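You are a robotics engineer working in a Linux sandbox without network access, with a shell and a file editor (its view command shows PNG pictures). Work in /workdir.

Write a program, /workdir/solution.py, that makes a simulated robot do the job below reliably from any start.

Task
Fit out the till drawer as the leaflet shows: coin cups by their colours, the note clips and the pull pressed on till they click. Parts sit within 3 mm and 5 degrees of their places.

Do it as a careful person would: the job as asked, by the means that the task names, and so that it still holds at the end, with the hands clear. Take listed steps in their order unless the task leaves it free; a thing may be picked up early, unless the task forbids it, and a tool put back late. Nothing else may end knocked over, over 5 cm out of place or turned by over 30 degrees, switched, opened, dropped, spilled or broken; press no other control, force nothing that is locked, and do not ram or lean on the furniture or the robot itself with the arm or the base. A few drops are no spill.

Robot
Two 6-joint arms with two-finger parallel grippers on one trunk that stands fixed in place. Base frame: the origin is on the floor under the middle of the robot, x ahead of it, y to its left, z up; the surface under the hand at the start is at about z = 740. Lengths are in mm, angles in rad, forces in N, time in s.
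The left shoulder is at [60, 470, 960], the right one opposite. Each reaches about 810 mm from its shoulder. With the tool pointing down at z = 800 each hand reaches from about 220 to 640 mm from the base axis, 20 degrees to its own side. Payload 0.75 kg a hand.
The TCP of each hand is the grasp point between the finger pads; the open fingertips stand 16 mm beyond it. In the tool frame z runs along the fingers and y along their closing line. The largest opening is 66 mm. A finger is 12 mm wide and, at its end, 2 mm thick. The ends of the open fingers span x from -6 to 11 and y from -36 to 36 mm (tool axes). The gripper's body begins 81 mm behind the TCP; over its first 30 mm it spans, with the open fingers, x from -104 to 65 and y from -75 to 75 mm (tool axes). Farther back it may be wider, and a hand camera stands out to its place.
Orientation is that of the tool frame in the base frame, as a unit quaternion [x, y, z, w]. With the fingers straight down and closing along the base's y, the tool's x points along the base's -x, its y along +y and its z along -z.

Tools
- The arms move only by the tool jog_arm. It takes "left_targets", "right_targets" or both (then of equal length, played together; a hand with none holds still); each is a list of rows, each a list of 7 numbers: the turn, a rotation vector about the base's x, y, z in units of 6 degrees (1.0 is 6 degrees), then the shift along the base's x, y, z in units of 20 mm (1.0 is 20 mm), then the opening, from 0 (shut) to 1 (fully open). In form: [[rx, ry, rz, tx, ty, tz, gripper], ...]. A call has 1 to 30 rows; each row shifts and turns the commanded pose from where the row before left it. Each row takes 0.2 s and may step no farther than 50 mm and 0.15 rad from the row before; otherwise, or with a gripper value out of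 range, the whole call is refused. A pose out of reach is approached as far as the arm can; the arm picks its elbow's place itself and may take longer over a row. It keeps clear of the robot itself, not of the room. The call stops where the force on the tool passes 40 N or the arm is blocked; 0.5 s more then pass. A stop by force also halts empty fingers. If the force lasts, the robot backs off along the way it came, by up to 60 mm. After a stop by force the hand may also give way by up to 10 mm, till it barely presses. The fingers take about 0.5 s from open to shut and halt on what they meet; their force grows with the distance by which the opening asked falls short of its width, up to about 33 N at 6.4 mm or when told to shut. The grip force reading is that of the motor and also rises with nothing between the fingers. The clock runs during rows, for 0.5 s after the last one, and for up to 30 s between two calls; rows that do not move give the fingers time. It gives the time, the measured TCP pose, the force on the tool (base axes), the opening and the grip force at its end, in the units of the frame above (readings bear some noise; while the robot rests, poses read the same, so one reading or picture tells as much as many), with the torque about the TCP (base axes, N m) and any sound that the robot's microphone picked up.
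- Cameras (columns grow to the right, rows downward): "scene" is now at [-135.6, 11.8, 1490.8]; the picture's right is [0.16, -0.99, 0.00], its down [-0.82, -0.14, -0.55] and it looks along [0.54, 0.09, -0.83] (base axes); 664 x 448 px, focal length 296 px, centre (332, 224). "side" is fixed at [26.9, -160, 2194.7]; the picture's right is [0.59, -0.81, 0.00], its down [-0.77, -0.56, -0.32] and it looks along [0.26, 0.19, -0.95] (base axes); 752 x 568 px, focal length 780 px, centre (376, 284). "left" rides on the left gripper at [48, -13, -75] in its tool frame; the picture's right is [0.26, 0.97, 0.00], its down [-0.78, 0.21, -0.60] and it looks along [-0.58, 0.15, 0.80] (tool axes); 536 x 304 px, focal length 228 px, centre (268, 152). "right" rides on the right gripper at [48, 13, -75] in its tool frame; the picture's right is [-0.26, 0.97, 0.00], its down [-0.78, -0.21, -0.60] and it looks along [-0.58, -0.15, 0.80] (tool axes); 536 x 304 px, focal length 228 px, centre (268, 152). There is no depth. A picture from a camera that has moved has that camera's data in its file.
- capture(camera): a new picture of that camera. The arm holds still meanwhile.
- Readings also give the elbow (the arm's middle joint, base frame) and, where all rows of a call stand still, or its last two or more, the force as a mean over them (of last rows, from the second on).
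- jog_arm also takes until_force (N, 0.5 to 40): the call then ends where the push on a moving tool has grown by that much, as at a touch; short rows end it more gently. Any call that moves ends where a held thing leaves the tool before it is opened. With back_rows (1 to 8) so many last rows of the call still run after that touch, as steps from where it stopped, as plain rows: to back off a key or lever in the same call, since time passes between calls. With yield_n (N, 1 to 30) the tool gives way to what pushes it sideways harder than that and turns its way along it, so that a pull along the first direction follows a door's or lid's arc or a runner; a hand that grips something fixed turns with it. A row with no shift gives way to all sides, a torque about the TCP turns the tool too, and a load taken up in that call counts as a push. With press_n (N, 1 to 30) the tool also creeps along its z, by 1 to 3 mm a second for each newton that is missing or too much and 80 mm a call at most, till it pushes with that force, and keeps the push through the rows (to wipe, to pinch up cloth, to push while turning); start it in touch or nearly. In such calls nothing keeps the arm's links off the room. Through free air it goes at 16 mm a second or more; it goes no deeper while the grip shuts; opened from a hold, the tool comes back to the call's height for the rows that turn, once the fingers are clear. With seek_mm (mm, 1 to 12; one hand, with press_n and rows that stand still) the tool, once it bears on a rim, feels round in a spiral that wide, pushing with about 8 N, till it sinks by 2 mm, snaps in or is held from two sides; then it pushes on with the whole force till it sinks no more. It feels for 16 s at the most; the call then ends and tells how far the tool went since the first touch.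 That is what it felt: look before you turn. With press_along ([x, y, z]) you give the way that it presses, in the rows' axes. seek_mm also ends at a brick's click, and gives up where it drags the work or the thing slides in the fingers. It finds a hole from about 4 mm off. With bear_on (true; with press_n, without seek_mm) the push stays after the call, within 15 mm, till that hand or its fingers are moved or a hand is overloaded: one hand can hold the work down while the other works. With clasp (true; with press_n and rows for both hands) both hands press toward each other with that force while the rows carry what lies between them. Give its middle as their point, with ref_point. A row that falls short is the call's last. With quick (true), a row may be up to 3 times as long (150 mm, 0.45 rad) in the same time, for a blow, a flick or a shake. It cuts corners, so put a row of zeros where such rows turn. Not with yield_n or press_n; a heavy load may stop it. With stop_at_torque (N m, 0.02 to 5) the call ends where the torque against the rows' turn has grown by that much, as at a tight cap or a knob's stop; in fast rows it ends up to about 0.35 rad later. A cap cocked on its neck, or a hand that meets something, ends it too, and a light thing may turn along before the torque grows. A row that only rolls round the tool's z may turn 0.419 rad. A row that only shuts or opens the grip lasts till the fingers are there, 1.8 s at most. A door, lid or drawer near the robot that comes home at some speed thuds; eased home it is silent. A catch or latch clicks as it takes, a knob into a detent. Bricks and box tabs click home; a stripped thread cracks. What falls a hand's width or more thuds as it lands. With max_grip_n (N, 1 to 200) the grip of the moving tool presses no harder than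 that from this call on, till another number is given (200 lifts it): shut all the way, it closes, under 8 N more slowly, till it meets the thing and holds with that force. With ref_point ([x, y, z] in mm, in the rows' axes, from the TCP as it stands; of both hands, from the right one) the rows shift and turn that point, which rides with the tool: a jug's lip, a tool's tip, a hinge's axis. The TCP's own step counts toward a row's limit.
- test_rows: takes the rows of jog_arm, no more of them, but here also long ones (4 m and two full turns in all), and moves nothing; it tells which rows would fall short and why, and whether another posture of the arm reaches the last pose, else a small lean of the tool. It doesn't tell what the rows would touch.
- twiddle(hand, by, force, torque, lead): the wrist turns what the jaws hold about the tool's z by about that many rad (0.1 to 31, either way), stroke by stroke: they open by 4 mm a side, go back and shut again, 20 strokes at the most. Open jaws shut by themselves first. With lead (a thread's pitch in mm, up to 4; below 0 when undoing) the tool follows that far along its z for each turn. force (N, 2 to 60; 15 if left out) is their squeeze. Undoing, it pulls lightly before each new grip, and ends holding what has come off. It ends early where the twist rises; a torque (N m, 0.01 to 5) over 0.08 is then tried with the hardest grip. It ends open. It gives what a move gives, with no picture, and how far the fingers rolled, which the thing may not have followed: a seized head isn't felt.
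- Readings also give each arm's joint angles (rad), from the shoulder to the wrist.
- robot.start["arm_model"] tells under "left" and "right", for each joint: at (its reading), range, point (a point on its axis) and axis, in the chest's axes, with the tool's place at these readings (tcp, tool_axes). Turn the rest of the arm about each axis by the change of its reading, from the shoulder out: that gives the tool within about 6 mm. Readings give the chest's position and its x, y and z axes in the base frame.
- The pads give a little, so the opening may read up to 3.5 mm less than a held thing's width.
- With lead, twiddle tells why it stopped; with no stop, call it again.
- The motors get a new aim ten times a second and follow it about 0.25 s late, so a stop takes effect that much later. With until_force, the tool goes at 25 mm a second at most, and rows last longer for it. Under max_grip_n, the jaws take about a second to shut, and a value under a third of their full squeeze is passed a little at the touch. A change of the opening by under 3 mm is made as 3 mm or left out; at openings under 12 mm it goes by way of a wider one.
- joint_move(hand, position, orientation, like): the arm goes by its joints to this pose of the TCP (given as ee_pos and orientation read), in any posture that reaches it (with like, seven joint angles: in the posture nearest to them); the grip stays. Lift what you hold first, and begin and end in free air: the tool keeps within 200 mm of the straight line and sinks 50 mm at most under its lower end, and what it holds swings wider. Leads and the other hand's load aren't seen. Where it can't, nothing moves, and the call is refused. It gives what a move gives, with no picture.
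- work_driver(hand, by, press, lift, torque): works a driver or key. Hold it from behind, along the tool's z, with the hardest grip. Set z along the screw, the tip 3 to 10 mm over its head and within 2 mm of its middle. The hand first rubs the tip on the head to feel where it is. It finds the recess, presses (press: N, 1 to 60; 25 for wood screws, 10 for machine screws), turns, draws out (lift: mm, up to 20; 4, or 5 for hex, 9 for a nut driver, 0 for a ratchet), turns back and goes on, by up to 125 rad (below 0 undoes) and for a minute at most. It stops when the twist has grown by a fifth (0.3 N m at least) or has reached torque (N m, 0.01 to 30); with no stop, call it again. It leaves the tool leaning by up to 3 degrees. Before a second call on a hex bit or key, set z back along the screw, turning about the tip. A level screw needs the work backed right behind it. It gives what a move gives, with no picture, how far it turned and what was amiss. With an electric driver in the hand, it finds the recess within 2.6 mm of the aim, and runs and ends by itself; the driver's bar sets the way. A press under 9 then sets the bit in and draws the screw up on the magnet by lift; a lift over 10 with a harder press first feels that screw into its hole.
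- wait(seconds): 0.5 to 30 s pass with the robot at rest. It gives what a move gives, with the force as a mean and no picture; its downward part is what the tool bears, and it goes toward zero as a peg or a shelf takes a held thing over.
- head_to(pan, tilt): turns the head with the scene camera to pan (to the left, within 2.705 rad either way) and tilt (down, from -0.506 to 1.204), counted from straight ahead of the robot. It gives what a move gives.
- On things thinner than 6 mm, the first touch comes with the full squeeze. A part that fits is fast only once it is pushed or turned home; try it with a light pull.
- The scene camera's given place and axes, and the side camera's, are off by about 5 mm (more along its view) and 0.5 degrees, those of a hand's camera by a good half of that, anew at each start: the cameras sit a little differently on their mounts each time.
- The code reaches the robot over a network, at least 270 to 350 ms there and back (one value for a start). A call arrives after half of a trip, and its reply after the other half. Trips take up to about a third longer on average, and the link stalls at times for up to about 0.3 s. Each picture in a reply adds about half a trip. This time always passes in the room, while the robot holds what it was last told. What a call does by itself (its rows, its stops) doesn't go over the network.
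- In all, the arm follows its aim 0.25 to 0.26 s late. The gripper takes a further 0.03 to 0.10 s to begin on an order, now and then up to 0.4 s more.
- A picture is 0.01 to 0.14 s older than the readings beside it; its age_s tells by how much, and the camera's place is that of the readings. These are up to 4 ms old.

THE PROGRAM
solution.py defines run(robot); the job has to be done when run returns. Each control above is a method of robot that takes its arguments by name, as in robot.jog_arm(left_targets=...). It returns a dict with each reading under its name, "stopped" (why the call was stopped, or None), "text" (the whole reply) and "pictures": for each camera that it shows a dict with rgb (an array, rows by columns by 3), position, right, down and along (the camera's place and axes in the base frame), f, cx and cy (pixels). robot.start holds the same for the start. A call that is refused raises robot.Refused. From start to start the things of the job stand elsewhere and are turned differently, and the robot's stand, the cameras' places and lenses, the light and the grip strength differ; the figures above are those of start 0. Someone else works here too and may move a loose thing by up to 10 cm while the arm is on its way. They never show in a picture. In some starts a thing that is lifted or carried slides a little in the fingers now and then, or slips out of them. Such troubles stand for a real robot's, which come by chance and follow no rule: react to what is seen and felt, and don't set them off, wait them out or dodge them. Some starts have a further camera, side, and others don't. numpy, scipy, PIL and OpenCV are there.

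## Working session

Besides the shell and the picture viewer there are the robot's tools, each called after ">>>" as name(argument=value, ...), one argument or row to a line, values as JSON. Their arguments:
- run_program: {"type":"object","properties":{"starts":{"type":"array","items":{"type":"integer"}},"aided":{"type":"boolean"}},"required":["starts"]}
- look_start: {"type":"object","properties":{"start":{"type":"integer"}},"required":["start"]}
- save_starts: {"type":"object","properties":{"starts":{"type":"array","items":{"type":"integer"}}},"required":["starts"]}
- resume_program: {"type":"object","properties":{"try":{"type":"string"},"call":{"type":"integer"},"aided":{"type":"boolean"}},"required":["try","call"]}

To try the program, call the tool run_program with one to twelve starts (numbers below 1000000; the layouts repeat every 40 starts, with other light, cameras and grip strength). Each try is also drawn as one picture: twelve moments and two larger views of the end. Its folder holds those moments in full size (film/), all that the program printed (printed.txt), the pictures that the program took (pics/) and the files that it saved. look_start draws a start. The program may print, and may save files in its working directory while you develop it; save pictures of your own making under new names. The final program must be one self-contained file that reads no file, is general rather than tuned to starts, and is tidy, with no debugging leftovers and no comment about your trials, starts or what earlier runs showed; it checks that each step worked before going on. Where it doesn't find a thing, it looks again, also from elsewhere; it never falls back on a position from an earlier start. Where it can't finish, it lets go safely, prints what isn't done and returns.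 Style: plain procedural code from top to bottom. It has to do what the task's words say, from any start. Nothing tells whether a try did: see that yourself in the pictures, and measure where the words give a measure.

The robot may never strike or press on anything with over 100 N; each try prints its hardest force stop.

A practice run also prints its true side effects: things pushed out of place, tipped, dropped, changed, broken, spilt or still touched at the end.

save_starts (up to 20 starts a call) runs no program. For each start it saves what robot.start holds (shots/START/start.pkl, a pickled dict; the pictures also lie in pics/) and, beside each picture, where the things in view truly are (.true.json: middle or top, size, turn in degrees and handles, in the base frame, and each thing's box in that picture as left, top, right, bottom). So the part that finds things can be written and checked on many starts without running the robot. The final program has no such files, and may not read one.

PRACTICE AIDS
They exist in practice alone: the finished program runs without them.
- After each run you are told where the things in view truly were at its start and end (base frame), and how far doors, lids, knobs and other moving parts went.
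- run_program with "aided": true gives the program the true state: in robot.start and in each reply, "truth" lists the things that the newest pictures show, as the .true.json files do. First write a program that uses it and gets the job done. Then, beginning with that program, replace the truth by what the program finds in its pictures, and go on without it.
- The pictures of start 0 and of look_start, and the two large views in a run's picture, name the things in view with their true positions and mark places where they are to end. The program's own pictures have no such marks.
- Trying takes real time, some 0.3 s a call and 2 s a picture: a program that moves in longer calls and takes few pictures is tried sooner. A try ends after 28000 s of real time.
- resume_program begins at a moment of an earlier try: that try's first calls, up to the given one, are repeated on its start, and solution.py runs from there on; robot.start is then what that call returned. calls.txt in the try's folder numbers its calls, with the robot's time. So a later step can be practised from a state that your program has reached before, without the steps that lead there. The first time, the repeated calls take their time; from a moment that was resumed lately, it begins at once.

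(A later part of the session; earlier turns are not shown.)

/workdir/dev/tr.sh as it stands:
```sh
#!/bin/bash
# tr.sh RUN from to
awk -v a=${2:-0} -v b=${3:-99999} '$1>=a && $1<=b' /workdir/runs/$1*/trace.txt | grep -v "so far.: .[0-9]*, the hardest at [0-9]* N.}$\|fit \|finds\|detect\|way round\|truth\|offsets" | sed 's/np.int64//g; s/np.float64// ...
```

>>> run_program(
  starts=[175,180,181,182,183,184,185,186,187,188,189,190],
  aided=true,
)

```text
start 175: the program ran to its end; ended at 2266 s after 1099 calls; force stops 0; side effects: none; picture: runs/054_start175/film.png
truly, at the start (base frame, mm): till drawer box middle [537.0, 59.0, 767.0], turned 92.0 degrees; long divider middle [502.0, -206.0, 757.0], turned 6.0 degrees; long divider middle [506.0, -244.0, 757.0], turned 6.0 degrees; short divider middle [510.0, -282.0, 757.0], turned 6.0 degrees; short divider middle [514.0, -320.0, 757.0], turned 6.0 degrees; short divider middle [518.0, -357.0, 757.0], turned 6.0 degrees; oak front middle [504.0, -163.0, 767.0], turned -174.0 degrees; coin cup middle [383.0, 397.0, 760.0], turned -125.0 degrees; coin cup middle [426.0, 561.0, 760.0], turned 179.0 degrees; coin cup middle [424.0, 272.0, 760.0], turned -92.0 degrees; coin cup middle [311.0, 318.0, 760.0], turned -81.0 degrees; coin cup middle [336.0, 486.0, 760.0], turned 141.0 degrees; coin cup middle [289.0, 403.0, 760.0], turned 48.0 degrees; coin cup middle [353.0, 174.0, 760.0], turned -114.0 degrees; coin cup middle [398.0, 336.0, 760.0], turned -80.0 degrees; brass pull middle [319.0, 34.0, 748.0], turned -80.0 degrees
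truly, at the end (base frame, mm): till drawer box middle [413.0, 151.0, 767.0], turned 109.0 degrees; long divider middle [437.0, 160.0, 761.0], turned 109.0 degrees; long divider middle [490.0, 178.0, 761.0], turned 109.0 degrees; short divider middle [408.0, 149.0, 761.0], turned -161.0 degrees; short divider middle [384.0, 217.0, 761.0], turned -161.0 degrees; short divider middle [431.0, 81.0, 761.0], turned -161.0 degrees; oak front middle [512.0, 186.0, 771.0], turned 109.0 degrees; coin cup middle [480.0, 119.0, 768.0], turned -71.0 degrees; coin cup middle [493.0, 82.0, 768.0], turned -71.0 degrees; coin cup middle [504.0, 51.0, 768.0], turned 109.0 degrees; coin cup middle [457.0, 187.0, 768.0], turned -71.0 degrees; coin cup middle [470.0, 150.0, 768.0], turned -71.0 degrees; coin cup middle [446.0, 219.0, 768.0], turned -71.0 degrees; coin cup middle [422.0, 286.0, 768.0], turned -71.0 degrees; coin cup middle [433.0, 256.0, 768.0], turned -71.0 degrees; brass pull middle [525.0, 190.0, 771.0], turned 109.0 degrees
SURVEY t=161 b 8 d 9 d 9 d? 9 d? 9 d? 9 f 9 c 8 c 9 c 9 c 8 c 8 c 8 c 9 c 9 p 8 unknown: []
0:486 1:579 2:683 3:821 4:973 5:1068 6:1179 7:1263 8:1359 9:1437 10:1548 11:1621 12:1716 13:1785 14:1863 15:1933 16:2023 17:2123 18:2256

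start 180: the program ran to its end; ended at 2603 s after 1303 calls; force stops 0; side effects: none; picture: runs/054_start180/film.png
truly, at the start (base frame, mm): till drawer box middle [421.0, -21.0, 767.0], turned -89.0 degrees; long divider middle [400.0, -268.0, 757.0], turned 4.0 degrees; long divider middle [402.0, -305.0, 757.0], turned 4.0 degrees; short divider middle [405.0, -343.0, 757.0], turned 4.0 degrees; short divider middle [408.0, -381.0, 757.0], turned 4.0 degrees; short divider middle [411.0, -419.0, 757.0], turned 4.0 degrees; oak front middle [396.0, -225.0, 767.0], turned -176.0 degrees; coin cup middle [199.0, 264.0, 760.0], turned 6.0 degrees; coin cup middle [261.0, 450.0, 760.0], turned -14.0 degrees; coin cup middle [341.0, 175.0, 760.0], turned -86.0 degrees; coin cup middle [342.0, 325.0, 760.0], turned -46.0 degrees; coin cup middle [327.0, 414.0, 760.0], turned 3.0 degrees; coin cup middle [269.0, 285.0, 760.0], turned -61.0 degrees; coin cup middle [229.0, 75.0, 760.0], turned -57.0 degrees; coin cup middle [444.0, 279.0, 760.0], turned -79.0 degrees; brass pull middle [249.0, -86.0, 748.0], turned -64.0 degrees
truly, at the end (base frame, mm): till drawer box middle [427.0, -30.0, 767.0], turned -90.0 degrees; long divider middle [346.0, -30.0, 761.0], turned 90.0 degrees; long divider middle [402.0, -30.0, 761.0], turned 90.0 degrees; short divider middle [433.0, 42.0, 761.0], turned 0.0 degrees; short divider middle [433.0, -102.0, 761.0], turned -1.0 degrees; short divider middle [433.0, -30.0, 761.0], turned -1.0 degrees; oak front middle [322.0, -30.0, 771.0], turned -90.0 degrees; coin cup middle [374.0, 23.0, 768.0], turned 89.0 degrees; coin cup middle [374.0, 62.0, 768.0], turned -90.0 degrees; coin cup middle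 [374.0, 94.0, 768.0], turned -90.0 degrees; coin cup middle [373.0, -82.0, 768.0], turned -91.0 degrees; coin cup middle [374.0, -9.0, 768.0], turned -91.0 degrees; coin cup middle [374.0, -49.0, 768.0], turned 89.0 degrees; coin cup middle [373.0, -121.0, 768.0], turned 90.0 degrees; coin cup middle [373.0, -154.0, 768.0], turned -90.0 degrees; brass pull middle [309.0, -30.0, 771.0], turned -90.0 degrees
SURVEY t=146 b 3 d? 3 d 2 d? 2 d 2 d 2 f? 3 c 69 c 5 c 4 c 4 c 4 c 4 c 3 c 4 p 2 unknown: []
0:208 1:314 2:427 3:515 4:619 5:695 6:798 7:866 8:1033 9:1110 10:1216 11:1951 12:2069 13:2174 14:2257 15:2326 16:2427 17:2524 18:2593

start 181: the program ran to its end; ended at 2028 s after 997 calls; force stops 0; side effects: none; picture: runs/054_start181/film.png
truly, at the start (base frame, mm): till drawer box middle [401.0, -113.0, 767.0], turned -101.0 degrees; long divider middle [353.0, -359.0, 757.0], turned -6.0 degrees; long divider middle [349.0, -397.0, 757.0], turned -6.0 degrees; short divider middle [345.0, -435.0, 757.0], turned -6.0 degrees; short divider middle [341.0, -473.0, 757.0], turned -6.0 degrees; short divider middle [337.0, -511.0, 757.0], turned -6.0 degrees; oak front middle [357.0, -317.0, 767.0], turned 174.0 degrees; coin cup middle [371.0, 251.0, 760.0], turned -77.0 degrees; coin cup middle [365.0, 319.0, 760.0], turned -102.0 degrees; coin cup middle [485.0, 107.0, 760.0], turned -16.0 degrees; coin cup middle [288.0, 195.0, 760.0], turned -127.0 degrees; coin cup middle [450.0, 385.0, 760.0], turned -89.0 degrees; coin cup middle [286.0, 307.0, 760.0], turned -70.0 degrees; coin cup middle [252.0, 119.0, 760.0], turned -68.0 degrees; coin cup middle [381.0, 139.0, 760.0], turned -82.0 degrees; brass pull middle [233.0, -74.0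, 748.0], turned -81.0 degrees
truly, at the end (base frame, mm): till drawer box middle [413.0, -54.0, 767.0], turned -72.0 degrees; long divider middle [336.0, -79.0, 761.0], turned 108.0 degrees; long divider middle [389.0, -62.0, 761.0], turned 108.0 degrees; short divider middle [440.0, -121.0, 761.0], turned 18.0 degrees; short divider middle [396.0, 16.0, 761.0], turned 18.0 degrees; short divider middle [418.0, -52.0, 761.0], turned 18.0 degrees; oak front middle [313.0, -86.0, 771.0], turned -72.0 degrees; coin cup middle [324.0, 48.0, 768.0], turned -72.0 degrees; coin cup middle [334.0, 17.0, 768.0], turned -72.0 degrees; coin cup middle [346.0, -20.0, 768.0], turned -72.0 degrees; coin cup middle [378.0, -119.0, 768.0], turned -72.0 degrees; coin cup middle [356.0, -51.0, 768.0], turned -72.0 degrees; coin cup middle [368.0, -89.0, 768.0], turned 108.0 degrees; coin cup middle [401.0, -188.0, 768.0], turned -72.0 degrees; coin cup middle [390.0, -157.0, 768.0], turned -72.0 degrees; brass pull middle [300.0, -91.0, 771.0], turned -72.0 degrees
SURVEY t=140 b 2 d 1 d 1 d? 1 d? 1 d 2 f? 1 c 6 c 6 c 4 c 6 c 6 c 5 c 4 c 5 p 2 unknown: []
0:320 1:428 2:518 3:614 4:708 5:788 6:899 7:966 8:1075 9:1152 10:1278 11:1358 12:1493 13:1582 14:1644 15:1704 16:1798 17:1904 18:2018

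start 182: the program ran to its end; ended at 1976 s after 970 calls; force stops 0; side effects: none; picture: runs/054_start182/film.png
truly, at the start (base frame, mm): till drawer box middle [486.0, 1.0, 767.0], turned -84.0 degrees; long divider middle [402.0, -232.0, 757.0], turned -3.0 degrees; long divider middle [412.0, -270.0, 757.0], turned -2.0 degrees; short divider middle [399.0, -308.0, 757.0], turned -3.0 degrees; short divider middle [397.0, -346.0, 757.0], turned -3.0 degrees; short divider middle [396.0, -384.0, 757.0], turned -3.0 degrees; oak front middle [404.0, -189.0, 767.0], turned 177.0 degrees; coin cup middle [371.0, 388.0, 760.0], turned 1.0 degrees; coin cup middle [303.0, 448.0, 760.0], turned -90.0 degrees; coin cup middle [415.0, 249.0, 760.0], turned -91.0 degrees; coin cup middle [273.0, 308.0, 760.0], turned -105.0 degrees; coin cup middle [530.0, 491.0, 760.0], turned 92.0 degrees; coin cup middle [307.0, 378.0, 760.0], turned -96.0 degrees; coin cup middle [287.0, 136.0, 760.0], turned -87.0 degrees; coin cup middle [354.0, 258.0, 760.0], turned 165.0 degrees; brass pull middle [284.0, 10.0, 748.0], turned -75.0 degrees
truly, at the end (base frame, mm): till drawer box middle [472.0, 56.0, 767.0], turned -59.0 degrees; long divider middle [402.0, 15.0, 761.0], turned 121.0 degrees; long divider middle [450.0, 44.0, 761.0], turned 121.0 degrees; short divider middle [440.0, 121.0, 761.0], turned 31.0 degrees; short divider middle [477.0, 60.0, 761.0], turned 31.0 degrees; short divider middle [514.0, -2.0, 761.0], turned 31.0 degrees; oak front middle [382.0, 3.0, 771.0], turned -59.0 degrees; coin cup middle [362.0, 136.0, 768.0], turned -59.0 degrees; coin cup middle [399.0, 74.0, 768.0], turned -59.0 degrees; coin cup middle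 [379.0, 108.0, 768.0], turned -59.0 degrees; coin cup middle [415.0, 47.0, 768.0], turned -59.0 degrees; coin cup middle [436.0, 13.0, 768.0], turned 121.0 degrees; coin cup middle [452.0, -15.0, 768.0], turned -59.0 degrees; coin cup middle [473.0, -49.0, 768.0], turned -59.0 degrees; coin cup middle [490.0, -78.0, 768.0], turned -59.0 degrees; brass pull middle [371.0, -4.0, 771.0], turned -59.0 degrees
SURVEY t=124 b 3 d 4 d 3 d? 3 d? 4 d? 5 f 3 c 5 c 5 c 4 c 4 c 6 c 3 c 2 c 3 p 3 unknown: []
0:262 1:351 2:450 3:532 4:627 5:764 6:899 7:982 8:1083 9:1160 10:1257 11:1334 12:1428 13:1526 14:1585 15:1643 16:1759 17:1895 18:1966

start 183: the program ran to its end; ended at 2142 s after 1013 calls; force stops 0; side effects: none; picture: runs/054_start183/film.png
truly, at the start (base frame, mm): till drawer box middle [495.0, -129.0, 767.0], turned 169.0 degrees; long divider middle [427.0, -380.0, 757.0], turned -4.0 degrees; long divider middle [424.0, -418.0, 757.0], turned -4.0 degrees; short divider middle [422.0, -456.0, 757.0], turned -4.0 degrees; short divider middle [419.0, -493.0, 757.0], turned -4.0 degrees; short divider middle [417.0, -531.0, 757.0], turned -4.0 degrees; oak front middle [430.0, -337.0, 767.0], turned 176.0 degrees; coin cup middle [434.0, 250.0, 760.0], turned -84.0 degrees; coin cup middle [357.0, 323.0, 760.0], turned 165.0 degrees; coin cup middle [431.0, 61.0, 760.0], turned -55.0 degrees; coin cup middle [320.0, 172.0, 760.0], turned -89.0 degrees; coin cup middle [456.0, 361.0, 760.0], turned -163.0 degrees; coin cup middle [352.0, 243.0, 760.0], turned -71.0 degrees; coin cup middle [311.0, 93.0, 760.0], turned 23.0 degrees; coin cup middle [425.0, 188.0, 760.0], turned -101.0 degrees; brass pull middle [291.0, -18.0, 748.0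], turned -92.0 degrees
truly, at the end (base frame, mm): till drawer box middle [425.0, -117.0, 767.0], turned 173.0 degrees; long divider middle [428.0, -93.0, 761.0], turned -7.0 degrees; long divider middle [436.0, -37.0, 761.0], turned 173.0 degrees; short divider middle [353.0, -114.0, 761.0], turned -97.0 degrees; short divider middle [495.0, -132.0, 761.0], turned -97.0 degrees; short divider middle [424.0, -123.0, 761.0], turned -98.0 degrees; oak front middle [438.0, -13.0, 771.0], turned 173.0 degrees; coin cup middle [484.0, -71.0, 768.0], turned -7.0 degrees; coin cup middle [523.0, -76.0, 768.0], turned -8.0 degrees; coin cup middle [555.0, -80.0, 768.0], turned -7.0 degrees; coin cup middle [452.0, -67.0, 768.0], turned 173.0 degrees; coin cup middle [413.0, -62.0, 768.0], turned -8.0 degrees; coin cup middle [424.0, 121.0, 756.0], turned 34.0 degrees; coin cup middle [311.0, 93.0, 760.0], turned 23.0 degrees; coin cup middle [425.0, 188.0, 760.0], turned -101.0 degrees; brass pull middle [524.0, 291.0, 748.0], turned 18.0 degrees
SURVEY t=139 b 3 d 3 d 3 d? 3 d? 2 d 2 f 3 c 4 c 4 c 4 c 4 c 4 c 4 c 3 c 4 p 3 unknown: []
0:308 1:384 2:479 3:594 4:682 5:753 6:885 7:988 8:1095 9:1190 10:1313 11!!:2116

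start 184: the program ran to its end; ended at 2244 s after 1105 calls; force stops 0; side effects: none; picture: runs/054_start184/film.png
truly, at the start (base frame, mm): till drawer box middle [589.0, -18.0, 767.0], turned 93.0 degrees; long divider middle [537.0, -274.0, 757.0], turned 4.0 degrees; long divider middle [540.0, -312.0, 757.0], turned 4.0 degrees; short divider middle [543.0, -350.0, 757.0], turned 4.0 degrees; short divider middle [546.0, -388.0, 757.0], turned 4.0 degrees; short divider middle [549.0, -426.0, 757.0], turned 4.0 degrees; oak front middle [528.0, -232.0, 767.0], turned -176.0 degrees; coin cup middle [479.0, 322.0, 760.0], turned -64.0 degrees; coin cup middle [379.0, 400.0, 760.0], turned 62.0 degrees; coin cup middle [436.0, 158.0, 760.0], turned -85.0 degrees; coin cup middle [355.0, 191.0, 760.0], turned 67.0 degrees; coin cup middle [479.0, 425.0, 760.0], turned -89.0 degrees; coin cup middle [348.0, 315.0, 760.0], turned -92.0 degrees; coin cup middle [401.0, 82.0, 760.0], turned 90.0 degrees; coin cup middle [396.0, 256.0, 760.0], turned -81.0 degrees; brass pull middle [370.0, -135.0, 748.0], turned -81.0 degrees
truly, at the end (base frame, mm): till drawer box middle [410.0, 174.0, 767.0], turned 98.0 degrees; long divider middle [491.0, 185.0, 761.0], turned 98.0 degrees; long divider middle [435.0, 177.0, 761.0], turned 98.0 degrees; short divider middle [414.0, 101.0, 761.0], turned -172.0 degrees; short divider middle [395.0, 244.0, 761.0], turned -172.0 degrees; short divider middle [405.0, 173.0, 761.0], turned -172.0 degrees; oak front middle [514.0, 189.0, 771.0], turned 98.0 degrees; coin cup middle [476.0, 90.0, 768.0], turned 98.0 degrees; coin cup middle [470.0, 129.0, 768.0], turned -82.0 degrees; coin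 cup middle [480.0, 58.0, 768.0], turned -82.0 degrees; coin cup middle [465.0, 161.0, 768.0], turned 98.0 degrees; coin cup middle [460.0, 200.0, 768.0], turned -82.0 degrees; coin cup middle [456.0, 232.0, 768.0], turned 98.0 degrees; coin cup middle [450.0, 273.0, 768.0], turned -82.0 degrees; coin cup middle [445.0, 305.0, 768.0], turned -82.0 degrees; brass pull middle [527.0, 190.0, 771.0], turned -82.0 degrees
SURVEY t=158 b 5 d 5 d 5 d? 6 d? 6 d? 5 f? 6 c 5 c 4 c? 4 c 4 c 4 c 4 c 5 c 5 p 5 unknown: []
0:330 1:404 2:508 3:602 4:738 5:848 6:980 7:1143 8:1272 9:1356 10:1471 11:1576 12:1669 13:1749 14:1834 15:1914 16:1984 17:2070 18:2234

start 185: the program ran to its end; ended at 2663 s after 1214 calls; force stops 0; side effects: none; picture: runs/054_start185/film.png
truly, at the start (base frame, mm): till drawer box middle [491.0, -101.0, 767.0], turned -87.0 degrees; long divider middle [452.0, -325.0, 757.0], turned 4.0 degrees; long divider middle [455.0, -362.0, 757.0], turned 4.0 degrees; short divider middle [458.0, -400.0, 757.0], turned 4.0 degrees; short divider middle [461.0, -438.0, 757.0], turned 4.0 degrees; short divider middle [463.0, -476.0, 757.0], turned 4.0 degrees; oak front middle [449.0, -282.0, 767.0], turned -176.0 degrees; coin cup middle [359.0, 290.0, 760.0], turned -98.0 degrees; coin cup middle [306.0, 367.0, 760.0], turned -160.0 degrees; coin cup middle [477.0, 149.0, 760.0], turned -54.0 degrees; coin cup middle [390.0, 117.0, 760.0], turned -112.0 degrees; coin cup middle [376.0, 366.0, 760.0], turned -126.0 degrees; coin cup middle [281.0, 282.0, 760.0], turned 38.0 degrees; coin cup middle [301.0, 130.0, 760.0], turned -132.0 degrees; coin cup middle [292.0, 203.0, 760.0], turned -74.0 degrees; brass pull middle [320.0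, -139.0, 748.0], turned -116.0 degrees
truly, at the end (base frame, mm): till drawer box middle [403.0, -42.0, 767.0], turned -76.0 degrees; long divider middle [324.0, -61.0, 761.0], turned 104.0 degrees; long divider middle [379.0, -48.0, 761.0], turned 104.0 degrees; short divider middle [408.0, -40.0, 761.0], turned 14.0 degrees; short divider middle [426.0, -110.0, 761.0], turned 14.0 degrees; short divider middle [391.0, 30.0, 761.0], turned 14.0 degrees; oak front middle [301.0, -67.0, 771.0], turned -76.0 degrees; coin cup middle [338.0, -3.0, 768.0], turned -76.0 degrees; coin cup middle [330.0, 35.0, 768.0], turned 104.0 degrees; coin cup middle [322.0, 67.0, 768.0], turned -76.0 degrees; coin cup middle [346.0, -34.0, 768.0], turned -76.0 degrees; coin cup middle [356.0, -73.0, 768.0], turned -76.0 degrees; coin cup middle [364.0, -105.0, 768.0], turned 104.0 degrees; coin cup middle [381.0, -175.0, 768.0], turned -76.0 degrees; coin cup middle [374.0, -144.0, 768.0], turned 104.0 degrees; brass pull middle [282.0, -141.0, 748.0], turned -77.0 degrees
SURVEY t=200 b 4 d 3 d 3 d? 3 d? 3 d 4 f? 3 c 4 c 4 c 4 c 4 c 4 c 3 c 3 c 3 p 437 unknown: []
0:410 1:476 2:576 3:965 4:1073 5:1154 6:1270 7:1348 8:1441 9:1515 10:1646 11:1763 12:1870 13:1953 14:2016 15:2101 16:2196 17!!:2657

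start 186: the program ran to its end; ended at 2123 s after 1014 calls; force stops 0; side effects: none; picture: runs/054_start186/film.png
truly, at the start (base frame, mm): till drawer box middle [529.0, 10.0, 767.0], turned 5.0 degrees; long divider middle [460.0, -272.0, 757.0], turned 0.0 degrees; long divider middle [463.0, -310.0, 757.0], turned 0.0 degrees; short divider middle [460.0, -348.0, 757.0], turned 0.0 degrees; short divider middle [460.0, -386.0, 757.0], turned 0.0 degrees; short divider middle [460.0, -424.0, 757.0], turned 0.0 degrees; oak front middle [497.0, -177.0, 763.0], turned 177.0 degrees; coin cup middle [444.0, 350.0, 760.0], turned -152.0 degrees; coin cup middle [303.0, 454.0, 760.0], turned 117.0 degrees; coin cup middle [420.0, 206.0, 760.0], turned -105.0 degrees; coin cup middle [319.0, 260.0, 760.0], turned -95.0 degrees; coin cup middle [401.0, 421.0, 760.0], turned 62.0 degrees; coin cup middle [357.0, 321.0, 760.0], turned -100.0 degrees; coin cup middle [339.0, 203.0, 760.0], turned -77.0 degrees; coin cup middle [427.0, 274.0, 760.0], turned 97.0 degrees; brass pull middle [318.0, -57.0, 748.0], turned -108.0 degrees
truly, at the end (base frame, mm): till drawer box middle [436.0, 53.0, 767.0], turned -5.0 degrees; long divider middle [428.0, -28.0, 761.0], turned -5.0 degrees; long divider middle [433.0, 28.0, 761.0], turned 175.0 degrees; short divider middle [365.0, 65.0, 761.0], turned 85.0 degrees; short divider middle [436.0, 59.0, 761.0], turned 85.0 degrees; short divider middle [508.0, 53.0, 761.0], turned 85.0 degrees; oak front middle [427.0, -51.0, 771.0], turned -5.0 degrees; coin cup middle [307.0, 11.0, 768.0], turned 175.0 degrees; coin cup middle [339.0, 8.0, 768.0], turned 175.0 degrees; coin cup middle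 [379.0, 5.0, 768.0], turned -5.0 degrees; coin cup middle [411.0, 2.0, 768.0], turned 175.0 degrees; coin cup middle [450.0, -2.0, 768.0], turned 175.0 degrees; coin cup middle [483.0, -5.0, 768.0], turned 175.0 degrees; coin cup middle [523.0, -8.0, 768.0], turned 175.0 degrees; coin cup middle [556.0, -11.0, 768.0], turned 175.0 degrees; brass pull middle [426.0, -64.0, 771.0], turned -5.0 degrees
SURVEY t=176 b 1 d 2 d 1 d? 2 d? 2 d? 3 f 2 c 1 c 1 c 1 c 0 c 1 c 1 c 1 c 0 p 1 unknown: []
0:347 1:459 2:547 3:629 4:745 5:872 6:975 7:1048 8:1145 9:1238 10:1380 11:1472 12:1603 13:1670 14:1724 15:1837 16:1924 17:2039 18:2112

start 187: the program ran to its end; ended at 2261 s after 1141 calls; force stops 0; side effects: none; picture: runs/054_start187/film.png
truly, at the start (base frame, mm): till drawer box middle [565.0, 78.0, 767.0], turned -84.0 degrees; long divider middle [557.0, -180.0, 757.0], turned 6.0 degrees; long divider middle [561.0, -218.0, 757.0], turned 6.0 degrees; short divider middle [565.0, -256.0, 757.0], turned 6.0 degrees; short divider middle [569.0, -293.0, 757.0], turned 6.0 degrees; short divider middle [573.0, -331.0, 757.0], turned 6.0 degrees; oak front middle [553.0, -137.0, 767.0], turned -174.0 degrees; coin cup middle [461.0, 421.0, 760.0], turned -119.0 degrees; coin cup middle [360.0, 485.0, 760.0], turned 19.0 degrees; coin cup middle [440.0, 266.0, 760.0], turned 175.0 degrees; coin cup middle [367.0, 330.0, 760.0], turned -142.0 degrees; coin cup middle [462.0, 505.0, 760.0], turned -131.0 degrees; coin cup middle [358.0, 394.0, 760.0], turned -94.0 degrees; coin cup middle [361.0, 222.0, 760.0], turned 13.0 degrees; coin cup middle [472.0, 351.0, 760.0], turned 18.0 degrees; brass pull middle [365.0, 105.0, 748.0], turned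 -93.0 degrees
truly, at the end (base frame, mm): till drawer box middle [488.0, 106.0, 767.0], turned -55.0 degrees; long divider middle [467.0, 92.0, 761.0], turned 125.0 degrees; long divider middle [421.0, 60.0, 761.0], turned 125.0 degrees; short divider middle [492.0, 109.0, 761.0], turned 35.0 degrees; short divider middle [451.0, 168.0, 761.0], turned 35.0 degrees; short divider middle [534.0, 50.0, 761.0], turned 35.0 degrees; oak front middle [402.0, 46.0, 771.0], turned -55.0 degrees; coin cup middle [414.0, 119.0, 768.0], turned 125.0 degrees; coin cup middle [373.0, 178.0, 768.0], turned -55.0 degrees; coin cup middle [391.0, 151.0, 768.0], turned 125.0 degrees; coin cup middle [455.0, 60.0, 768.0], turned 125.0 degrees; coin cup middle [432.0, 93.0, 768.0], turned 125.0 degrees; coin cup middle [473.0, 33.0, 768.0], turned 125.0 degrees; coin cup middle [515.0, -27.0, 768.0], turned 125.0 degrees; coin cup middle [496.0, 1.0, 768.0], turned 125.0 degrees; brass pull middle [391.0, 38.0, 771.0], turned 125.0 degrees
SURVEY t=128 b 3 d 4 d 4 d? 4 d 3 d? 4 f? 4 c 4 c 3 c 3 c 4 c 4 c 4 c 3 c 3 p 3 unknown: []
0:333 1:393 2:545 3:627 4:723 5:837 6:929 7:1001 8:1095 9:1164 10:1267 11:1372 12:1474 13:1581 14:1655 15:1775 16:1914 17:2133 18:2250

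start 188: the program ran to its end; ended at 2111 s after 996 calls; force stops 0; side effects: none; picture: runs/054_start188/film.png
truly, at the start (base frame, mm): till drawer box middle [490.0, -132.0, 767.0], turned -97.0 degrees; long divider middle [428.0, -358.0, 757.0], turned -2.0 degrees; long divider middle [427.0, -396.0, 757.0], turned -2.0 degrees; short divider middle [425.0, -434.0, 757.0], turned -2.0 degrees; short divider middle [424.0, -472.0, 757.0], turned -2.0 degrees; short divider middle [422.0, -510.0, 757.0], turned -2.0 degrees; oak front middle [430.0, -315.0, 767.0], turned 178.0 degrees; coin cup middle [406.0, 259.0, 760.0], turned -99.0 degrees; coin cup middle [374.0, 345.0, 760.0], turned 68.0 degrees; coin cup middle [413.0, 124.0, 760.0], turned -130.0 degrees; coin cup middle [348.0, 190.0, 760.0], turned -85.0 degrees; coin cup middle [419.0, 432.0, 760.0], turned 12.0 degrees; coin cup middle [296.0, 253.0, 760.0], turned -86.0 degrees; coin cup middle [309.0, 103.0, 760.0], turned -99.0 degrees; coin cup middle [504.0, 173.0, 760.0], turned 81.0 degrees; brass pull middle [303.0, 12.0, 748.0], turned -74.0 degrees
truly, at the end (base frame, mm): till drawer box middle [417.0, -92.0, 767.0], turned -77.0 degrees; long divider middle [392.0, -98.0, 761.0], turned 103.0 degrees; long divider middle [338.0, -111.0, 761.0], turned 103.0 degrees; short divider middle [439.0, -161.0, 761.0], turned 13.0 degrees; short divider middle [405.0, -20.0, 761.0], turned 13.0 degrees; short divider middle [422.0, -90.0, 761.0], turned 13.0 degrees; oak front middle [314.0, -116.0, 771.0], turned -77.0 degrees; coin cup middle [336.0, 17.0, 768.0], turned -77.0 degrees; coin cup middle [352.0, -53.0, 768.0], turned 103.0 degrees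; coin cup middle [343.0, -15.0, 768.0], turned -77.0 degrees; coin cup middle [369.0, -123.0, 768.0], turned 103.0 degrees; coin cup middle [360.0, -85.0, 768.0], turned 103.0 degrees; coin cup middle [376.0, -154.0, 768.0], turned 103.0 degrees; coin cup middle [393.0, -225.0, 768.0], turned 103.0 degrees; coin cup middle [386.0, -194.0, 768.0], turned 103.0 degrees; brass pull middle [302.0, -119.0, 771.0], turned -77.0 degrees
SURVEY t=148 b 3 d 4 d 4 d? 3 d? 3 d 5 f 3 c 3 c 4 c 3 c 3 c 5 c 2 c 2 c 3 p 3 unknown: []
0:278 1:337 2:434 3:546 4:626 5:715 6:830 7:920 8:1034 9:1160 10:1284 11:1366 12:1479 13:1595 14:1662 15:1739 16:1849 17:2009 18:2098

start 189: the program ran to its end; ended at 2142 s after 1024 calls; force stops 0; side effects: none; picture: runs/054_start189/film.png
truly, at the start (base frame, mm): till drawer box middle [450.0, -124.0, 767.0], turned 7.0 degrees; long divider middle [374.0, -366.0, 757.0], turned -2.0 degrees; long divider middle [373.0, -404.0, 757.0], turned -2.0 degrees; short divider middle [371.0, -442.0, 757.0], turned -2.0 degrees; short divider middle [370.0, -480.0, 757.0], turned -2.0 degrees; short divider middle [368.0, -517.0, 757.0], turned -2.0 degrees; oak front middle [376.0, -323.0, 767.0], turned 178.0 degrees; coin cup middle [383.0, 282.0, 760.0], turned -135.0 degrees; coin cup middle [263.0, 362.0, 760.0], turned 91.0 degrees; coin cup middle [392.0, 69.0, 760.0], turned 10.0 degrees; coin cup middle [258.0, 182.0, 760.0], turned 44.0 degrees; coin cup middle [376.0, 362.0, 760.0], turned 30.0 degrees; coin cup middle [298.0, 293.0, 760.0], turned -111.0 degrees; coin cup middle [308.0, 102.0, 760.0], turned -111.0 degrees; coin cup middle [356.0, 177.0, 760.0], turned -119.0 degrees; brass pull middle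 [235.0, -131.0, 748.0], turned -73.0 degrees
truly, at the end (base frame, mm): till drawer box middle [462.0, -117.0, 767.0], turned 7.0 degrees; long divider middle [472.0, -198.0, 761.0], turned 7.0 degrees; long divider middle [465.0, -142.0, 761.0], turned 7.0 degrees; short divider middle [461.0, -112.0, 761.0], turned 97.0 degrees; short divider middle [532.0, -103.0, 761.0], turned 97.0 degrees; short divider middle [389.0, -121.0, 761.0], turned 97.0 degrees; oak front middle [475.0, -222.0, 771.0], turned 7.0 degrees; coin cup middle [416.0, -177.0, 768.0], turned 7.0 degrees; coin cup middle [377.0, -182.0, 768.0], turned -172.0 degrees; coin cup middle [345.0, -186.0, 768.0], turned -173.0 degrees; coin cup middle [519.0, -164.0, 768.0], turned 7.0 degrees; coin cup middle [448.0, -173.0, 768.0], turned -173.0 degrees; coin cup middle [487.0, -168.0, 768.0], turned -173.0 degrees; coin cup middle [591.0, -155.0, 768.0], turned -173.0 degrees; coin cup middle [559.0, -159.0, 768.0], turned -173.0 degrees; brass pull middle [477.0, -235.0, 771.0], turned 7.0 degrees
SURVEY t=143 b 5 d 3 d 4 d? 4 d? 4 d? 5 f 4 c 7 c 7 c 6 c 6 c 8 c 7 c 5 c 6 p 3 unknown: []
0:218 1:277 2:370 3:464 4:568 5:652 6:790 7:894 8:1035 9:1144 10:1274 11:1378 12:1486 13:1564 14:1674 15:1768 16:1854 17:2024 18:2134

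start 190: the program ran to its end; ended at 1894 s after 962 calls; force stops 0; side effects: none; picture: runs/054_start190/film.png
truly, at the start (base frame, mm): till drawer box middle [418.0, -21.0, 767.0], turned -101.0 degrees; long divider middle [369.0, -268.0, 757.0], turned -5.0 degrees; long divider middle [365.0, -306.0, 757.0], turned -5.0 degrees; short divider middle [362.0, -344.0, 757.0], turned -5.0 degrees; short divider middle [359.0, -382.0, 757.0], turned -5.0 degrees; short divider middle [355.0, -420.0, 757.0], turned -5.0 degrees; oak front middle [373.0, -225.0, 767.0], turned 175.0 degrees; coin cup middle [463.0, 389.0, 760.0], turned 17.0 degrees; coin cup middle [304.0, 437.0, 760.0], turned 42.0 degrees; coin cup middle [399.0, 194.0, 760.0], turned -3.0 degrees; coin cup middle [387.0, 323.0, 760.0], turned -94.0 degrees; coin cup middle [379.0, 437.0, 760.0], turned 165.0 degrees; coin cup middle [290.0, 352.0, 760.0], turned -104.0 degrees; coin cup middle [305.0, 195.0, 760.0], turned -113.0 degrees; coin cup middle [284.0, 280.0, 760.0], turned -123.0 degrees; brass pull middle [255.0, 57.0, 748.0], turned -92.0 degrees
truly, at the end (base frame, mm): till drawer box middle [414.0, -15.0, 767.0], turned -82.0 degrees; long divider middle [389.0, -18.0, 761.0], turned 98.0 degrees; long divider middle [333.0, -25.0, 761.0], turned 98.0 degrees; short divider middle [410.0, 57.0, 761.0], turned 8.0 degrees; short divider middle [419.0, -14.0, 761.0], turned 8.0 degrees; short divider middle [429.0, -86.0, 761.0], turned 8.0 degrees; oak front middle [310.0, -29.0, 771.0], turned -82.0 degrees; coin cup middle [344.0, 101.0, 768.0], turned -82.0 degrees; coin cup middle [354.0, 30.0, 768.0], turned -82.0 degrees; coin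 cup middle [349.0, 69.0, 768.0], turned -82.0 degrees; coin cup middle [363.0, -41.0, 768.0], turned -82.0 degrees; coin cup middle [358.0, -2.0, 768.0], turned 98.0 degrees; coin cup middle [368.0, -73.0, 768.0], turned 98.0 degrees; coin cup middle [377.0, -146.0, 768.0], turned -83.0 degrees; coin cup middle [373.0, -114.0, 768.0], turned -82.0 degrees; brass pull middle [297.0, -30.0, 771.0], turned -82.0 degrees
SURVEY t=126 b 2 d 2 d 2 d? 2 d? 2 d 3 f 3 c 2 c 1 c 2 c 2 c 2 c 2 c 2 c 1 p 2 unknown: []
0:214 1:297 2:401 3:524 4:610 5:690 6:828 7:894 8:1001 9:1074 10:1172 11:1268 12:1371 13:1454 14:1518 15:1576 16:1676 17:1784 18:1885
```

```bash
cd /workdir/dev; python3 st.py 054 6 8 10 12 | sed 's/@[0-9]* .* a[0-9] //' | cut -c1-120 | awk '{printf "%s | ", $0; if (NR%2==0) print ""}'; echo; python3 st.py 054_start180 11 | cut -c1-1500;  python3 st.py 054_start183 11 | cut -c1-1500; python3 st.py 054_start185 3 17 | cut -c1-1200
```

```text
175 6 33/34 20/20 1/2 R(-1/1) CLOSE0.8 R(-0/1) | 175 8 30/30 16/17 3/3 R(0/2) CLOSE0.3 R(1/1) | 
175 10 31/31 17/17 2/2 R(-0/0) CLOSE-0.9 R(-0/2) | 175 12 31/32 18/18 3/3 R(-1/1) CLOSE0.5 R(-1/2) | 
180 6 29/29 16/16 1/1 R(1/1) CLOSE-0.1 R(-0/1) | 180 8 31/32 16/17 3/4 R(-1/3) CLOSE1.4 R(-1/-0) | 
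180 10 30/30 15/15 3/3 R(-0/6) CLOSE-2.6 R(-1/0) | 180 12 30/30 17/17 3/3 R(0/4) CLOSE4.5 R(-0/1) | 
181 6 30/30 17/17 3/3 R(0/1) CLOSE0.0 R(0/1) | 181 8 24/25 12/13 3/3 R(-0/1) CLOSE-0.8 R(-0/1) | 
181 10 30/31 17/19 4/4 R(-1/1) CLOSE1.8 R(-3/1) | 181 12 31/31 18/18 3/4 R(-1/1) CLOSE1.8 R(-2/2) | 
182 6 31/32 19/19 4/5 R(-2/3) CLOSE-0.7 R(-1/2) R(1/1) | 182 8 32/32 17/18 3/4 R(1/2) CLOSE-0.6 R(-0/1) | 
182 10 31/31 16/17 3/3 R(0/1) CLOSE0.7 R(-1/2) | 182 12 30/30 17/17 -0/-0 R(-1/1) CLOSE1.2 R(-1/1) | 
183 6 30/31 15/16 1/2 R(-2/2) CLOSE1.4 R(0/1) | 183 8 32/32 19/20 2/2 R(1/1) CLOSE0.6 R(0/1) | 
183 10 31/32 17/17 3/5 R(-0/1) CLOSE0.2 R(-2/2) | 184 6 28/29 15/16 4/5 R(1/2) CLOSE-0.5 R(1/2) | 
184 8 30/30 16/17 2/3 R(0/1) CLOSE-0.6 R(0/1) | 184 10 29/30 17/18 -0/2 R(1/1) CLOSE1.1 R(-1/0) | 
184 12 29/29 13/13 3/3 R(-1/1) CLOSE-0.7 R(-0/1) | 185 6 31/32 18/18 3/4 R(-1/2) CLOSE1.8 R(-0/1) | 
185 8 27/28 18/18 5/6 R(1/1) CLOSE-0.4 R(1/2) | 185 10 27/30 13/17 2/3 R(-2/4) CLOSE2.5 R(-1/2) | 
185 12 30/30 18/18 1/1 R(0/0) CLOSE1.0 R(-2/1) | 186 6 30/31 16/16 2/2 R(-1/1) CLOSE0.2 R(-0/1) | 
186 8 28/28 17/17 5/6 R(1/5) CLOSE-1.8 R(1/1) | 186 10 28/28 16/16 3/3 R(-0/1) CLOSE-0.8 R(-4/3) CLOSE1.5 R(-0/1) | 
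186 12 33/33 18/18 5/5 R(-0/0) CLOSE1.2 R(0/0) | 187 6 30/30 16/17 3/3 R(1/2) CLOSE0.3 R(0/1) | 
187 8 30/30 17/17 3/3 R(-0/2) CLOSE-1.3 R(1/2) | 187 10 28/29 17/18 4/5 R(-2/3) CLOSE-2.1 R(-1/0) | 
187 12 32/32 17/18 4/5 R(-1/1) CLOSE0.4 R(-1/1) | 188 6 31/31 13/13 3/4 R(-1/3) CLOSE-0.2 R(-1/0) | 
188 8 30/30 15/16 3/3 R(0/1) CLOSE-0.9 R(-1/2) | 188 10 29/30 17/18 3/4 R(-1/2) CLOSE0.4 R(-0/1) | 
188 12 33/33 17/18 2/5 R(-0/0) CLOSE-0.2 R(-2/2) | 189 6 29/29 16/17 2/3 R(-0/2) CLOSE0.8 R(1/3) R(1/2) | 
189 8 31/32 17/17 3/3 R(-0/2) CLOSE-0.4 R(1/1) | 189 10 30/30 17/18 4/5 R(0/2) CLOSE-0.2 R(-1/2) | 
189 12 29/29 15/16 -0/1 R(-0/1) CLOSE1.0 R(-0/0) | 190 6 32/32 18/18 4/4 R(-0/0) CLOSE0.1 R(-2/3) R(-0/0) | 
190 8 32/32 18/18 5/5 R(1/2) CLOSE-0.5 R(-0/1) | 190 10 29/29 15/16 2/3 R(-1/1) CLOSE-0.8 R(-0/0) | 
190 12 30/30 17/18 0/0 R(1/1) CLOSE0.9 R(-1/1) | 
180 11 @608 [613]!the yellow cup is not where! c L32 R49=38.5 [640]!the fingers did not close on! R49=38.8 R49=38.8 [664]!the fingers did not close on! R49=38.8 R49=39.2 [688]!the fingers did not close on! R49=38.8 R49=38.8 [712]!the fingers did not close on! R49=38.1 R49=38.5 [736]!the fingers did not close on! R49=37.4 R49=37.4 [760]!the fingers did not close on! R49=39.2 R49=38.5 [784]!the fingers did not close on! R49=37.1 R49=37.8 [808]!the fingers did not close on! R49=37.4 R49=40.6 [832]!the fingers did not close on! R49=36.8 R49=36.8 [856]!the fingers did not close on! R49=38.5 L49=39.2 [885]!the fingers did not close on! L49=39.2 L49=39.2 [905]!the fingers did not close on! c L32 L49 a3 29/29 24/25 15/16 0/1 R(-0/0)
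183 11 @636 L49 a4 28/28 19/19 16/17 49/50 [672]!the yellow cup does not go! R(-2/-1) CLOSE-0.5 R(-2/2) a3 [702]!a part slipped out of the! u c L49 R49 a3 38/39 47/48 [760]!the yellow cup does not go! R(-1/0) CLOSE-0.9 R(-1/-0) a3 31/31 18/18 4/5 u u u u u c L49=36.7 [873]!the fingers did not close on! [878]!the yellow cup is not where! u u u c R49 L49 a1 32/32 29/30 28/29 28/29 45/45 [972]!the yellow cup does not go! R(-0/2) CLOSE-1.6 R(-1/2)
185 3 @277 R6 a3 22/30 12/13 12/13 12/12 45/45 a4 25/30 13/13 12/13 13/13 45/47 a4 22/32 43/51 a4 [413]!the short divider does not go! R6 a3 24/25 4/7 -1/-0 R(-2/-0)
185 17 @1046 [1046]!no way to take a note! [1050]!the note clip can be neither! c [1057]!no way to take a note! [1059]!the note clip can be neither! c [1066]!no way to take a note! [1068]!the note clip can be neither! c c [1080]!no way to take a note! [1083]!the note clip can be neither! c [1090]!no way to take a note! [1093]!the note clip can be neither! c [1100]!no way to take a note! [1102]!the note clip can be neither! c [1109]!no way to take a note! [1111]!the note clip can be neither! c [1118]!no way to take a note! [1120]!the note clip can be neither! c [1127]!no way to take a note! [1130]!the note clip can be neither! c [1137]!no way to take a note! [1139]!the note clip can be neither! c [1146]!no way to take a note! [1148]!the note clip can be neither! c [1155]!no way to take a note! [1158]!the note clip can be neither! c [1165]!no way to take a note! [1167]!the note clip can be neither! c [1174]!no way to take a note! [1177]!the note clip can be neither! c [1183]!no way to take a note! [1186]!the note clip can be neither! c [1193]!no way to take a note! [1196]!the note clip can be neither! c [1203]!no way to take a note! [1205]!the note clip can be neither! c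 [1212]!no wa
```

```bash
cd /workdir/dev; python3 st.py 054_start183 11 | cut -c450-1500; ./tr.sh 054_start183 630 712 150 | grep -v "fit\|truth\|doubt" ; ls ../runs/054_start183/v | sort -n | awk -F. '$1>630 && $1<1013' | tr '\n' ' ' | sed 's/.png//g'
```

```text
636 1313 RESULT yellow cup True False [-0.43 -1.   -1.96] [1.63 0.63 1.61]
636 1313 STEP 11 yellow cup cpu 62 real 2031
636 1313 pick cost 2.33 ['yellow cup', 'left'] [(263), 13]
644 1331 closed left yellow cup 49 48.1
645 1333 direct [ inf 2.14]
645 1333 change 13.82 8.46
651 1345 aim [ 3.21 -1.01 38.66] [ 3.61 -0.55 39.14]
653 1348 aim [ 4.4  -1.18 39.45] [ 4.91 -0.81 40.28]
655 1351 aim [ 4.64 -1.81 41.18] [ 4.93 -1.62 41.63]
657 1354 aim [ 3.41 -0.77 42.45] [ 3.7  -0.63 42.7 ]
660 1369 pressed 33.42 [-4.8, 7.0, 0.3]
661 1369 height [-0.38  1.62 27.51] [ 0.41  1.88 28.4 ]
665 1386 pressed 19.42 [-5.2, 10.0, 4.1]
666 1386 height [-1.12  0.54 18.74] [-0.73  0.6  19.02]
668 1390 pressed 17.08 [-5.5, 7.1, 12.7]
669 1390 height [-1.06  0.48 16.01] [-0.61  0.86 16.56]
671 1393 pressed 49.49 None
672 1393 height [-0.67  0.17 48.83] [ 0.46  0.31 49.71]
672 1393 TROUBLE the yellow cup does not go in beside its mate
676 1402 RESULT yellow cup True False [-1.15 -0.35 -2.17] [ 0.07  1.02 -0.52]
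681 1421 MARK CLOSE-0.5
689 1435 RESULT yellow cup True False [-0.91 -1.32 -2.22] [1.33 1.06 1.58]
689 1435 direct [ inf 1.69]
689 1435 change 13.84 8.51
697 1457 aim [ 2.14 -3.05 38.12] [ 2.45 -2.83 38.59]
699 1460 aim [ 2.8   2.66 44.36] [ 3.13  3.03 44.91]
701 1463 aim [ 3.72 -1.68 38.04] [ 4.15 -1.38 38.39]
702 1466   reply jog_arm stopped in row 4 (left hand): the held thing left the tool; the commanded pose is now the measured one {'stopped in row 4 (le
702 1466 TROUBLE a part slipped out of the fingers
709 1482   unconfirmed yellow cup False 0.33
711 1487   confirmed yellow cup 0.52
711 1487 pick cost 6.94 ['yellow cup', 'left'] [(4), 13]
636 639 641 647 649 651 653 655 657 661 666 669 671 672 674 676 680 689 693 695 697 699 701 705 707 709 711 714 716 719 721 727 729 731 739 741 743 745 746 748 749 751 755 756 758 759 760 762 764 768 777 779 781 784 786 788 790 792 794 795 797 798 800 804 805 810 811 814 815 820 823 825 827 829 831 833 835 837 840 842 844 846 848 850 853 856 858 860 862 864 866 868 876 878 880 882 884 886 888 890 893 895 897 899 901 904 907 909 913 915 921 924 926 934 936 938 940 942 944 945 949 950 955 956 961 962 967 968 970 971 972 975 977 981 990 994 996 998 1000 1002 1007 
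```

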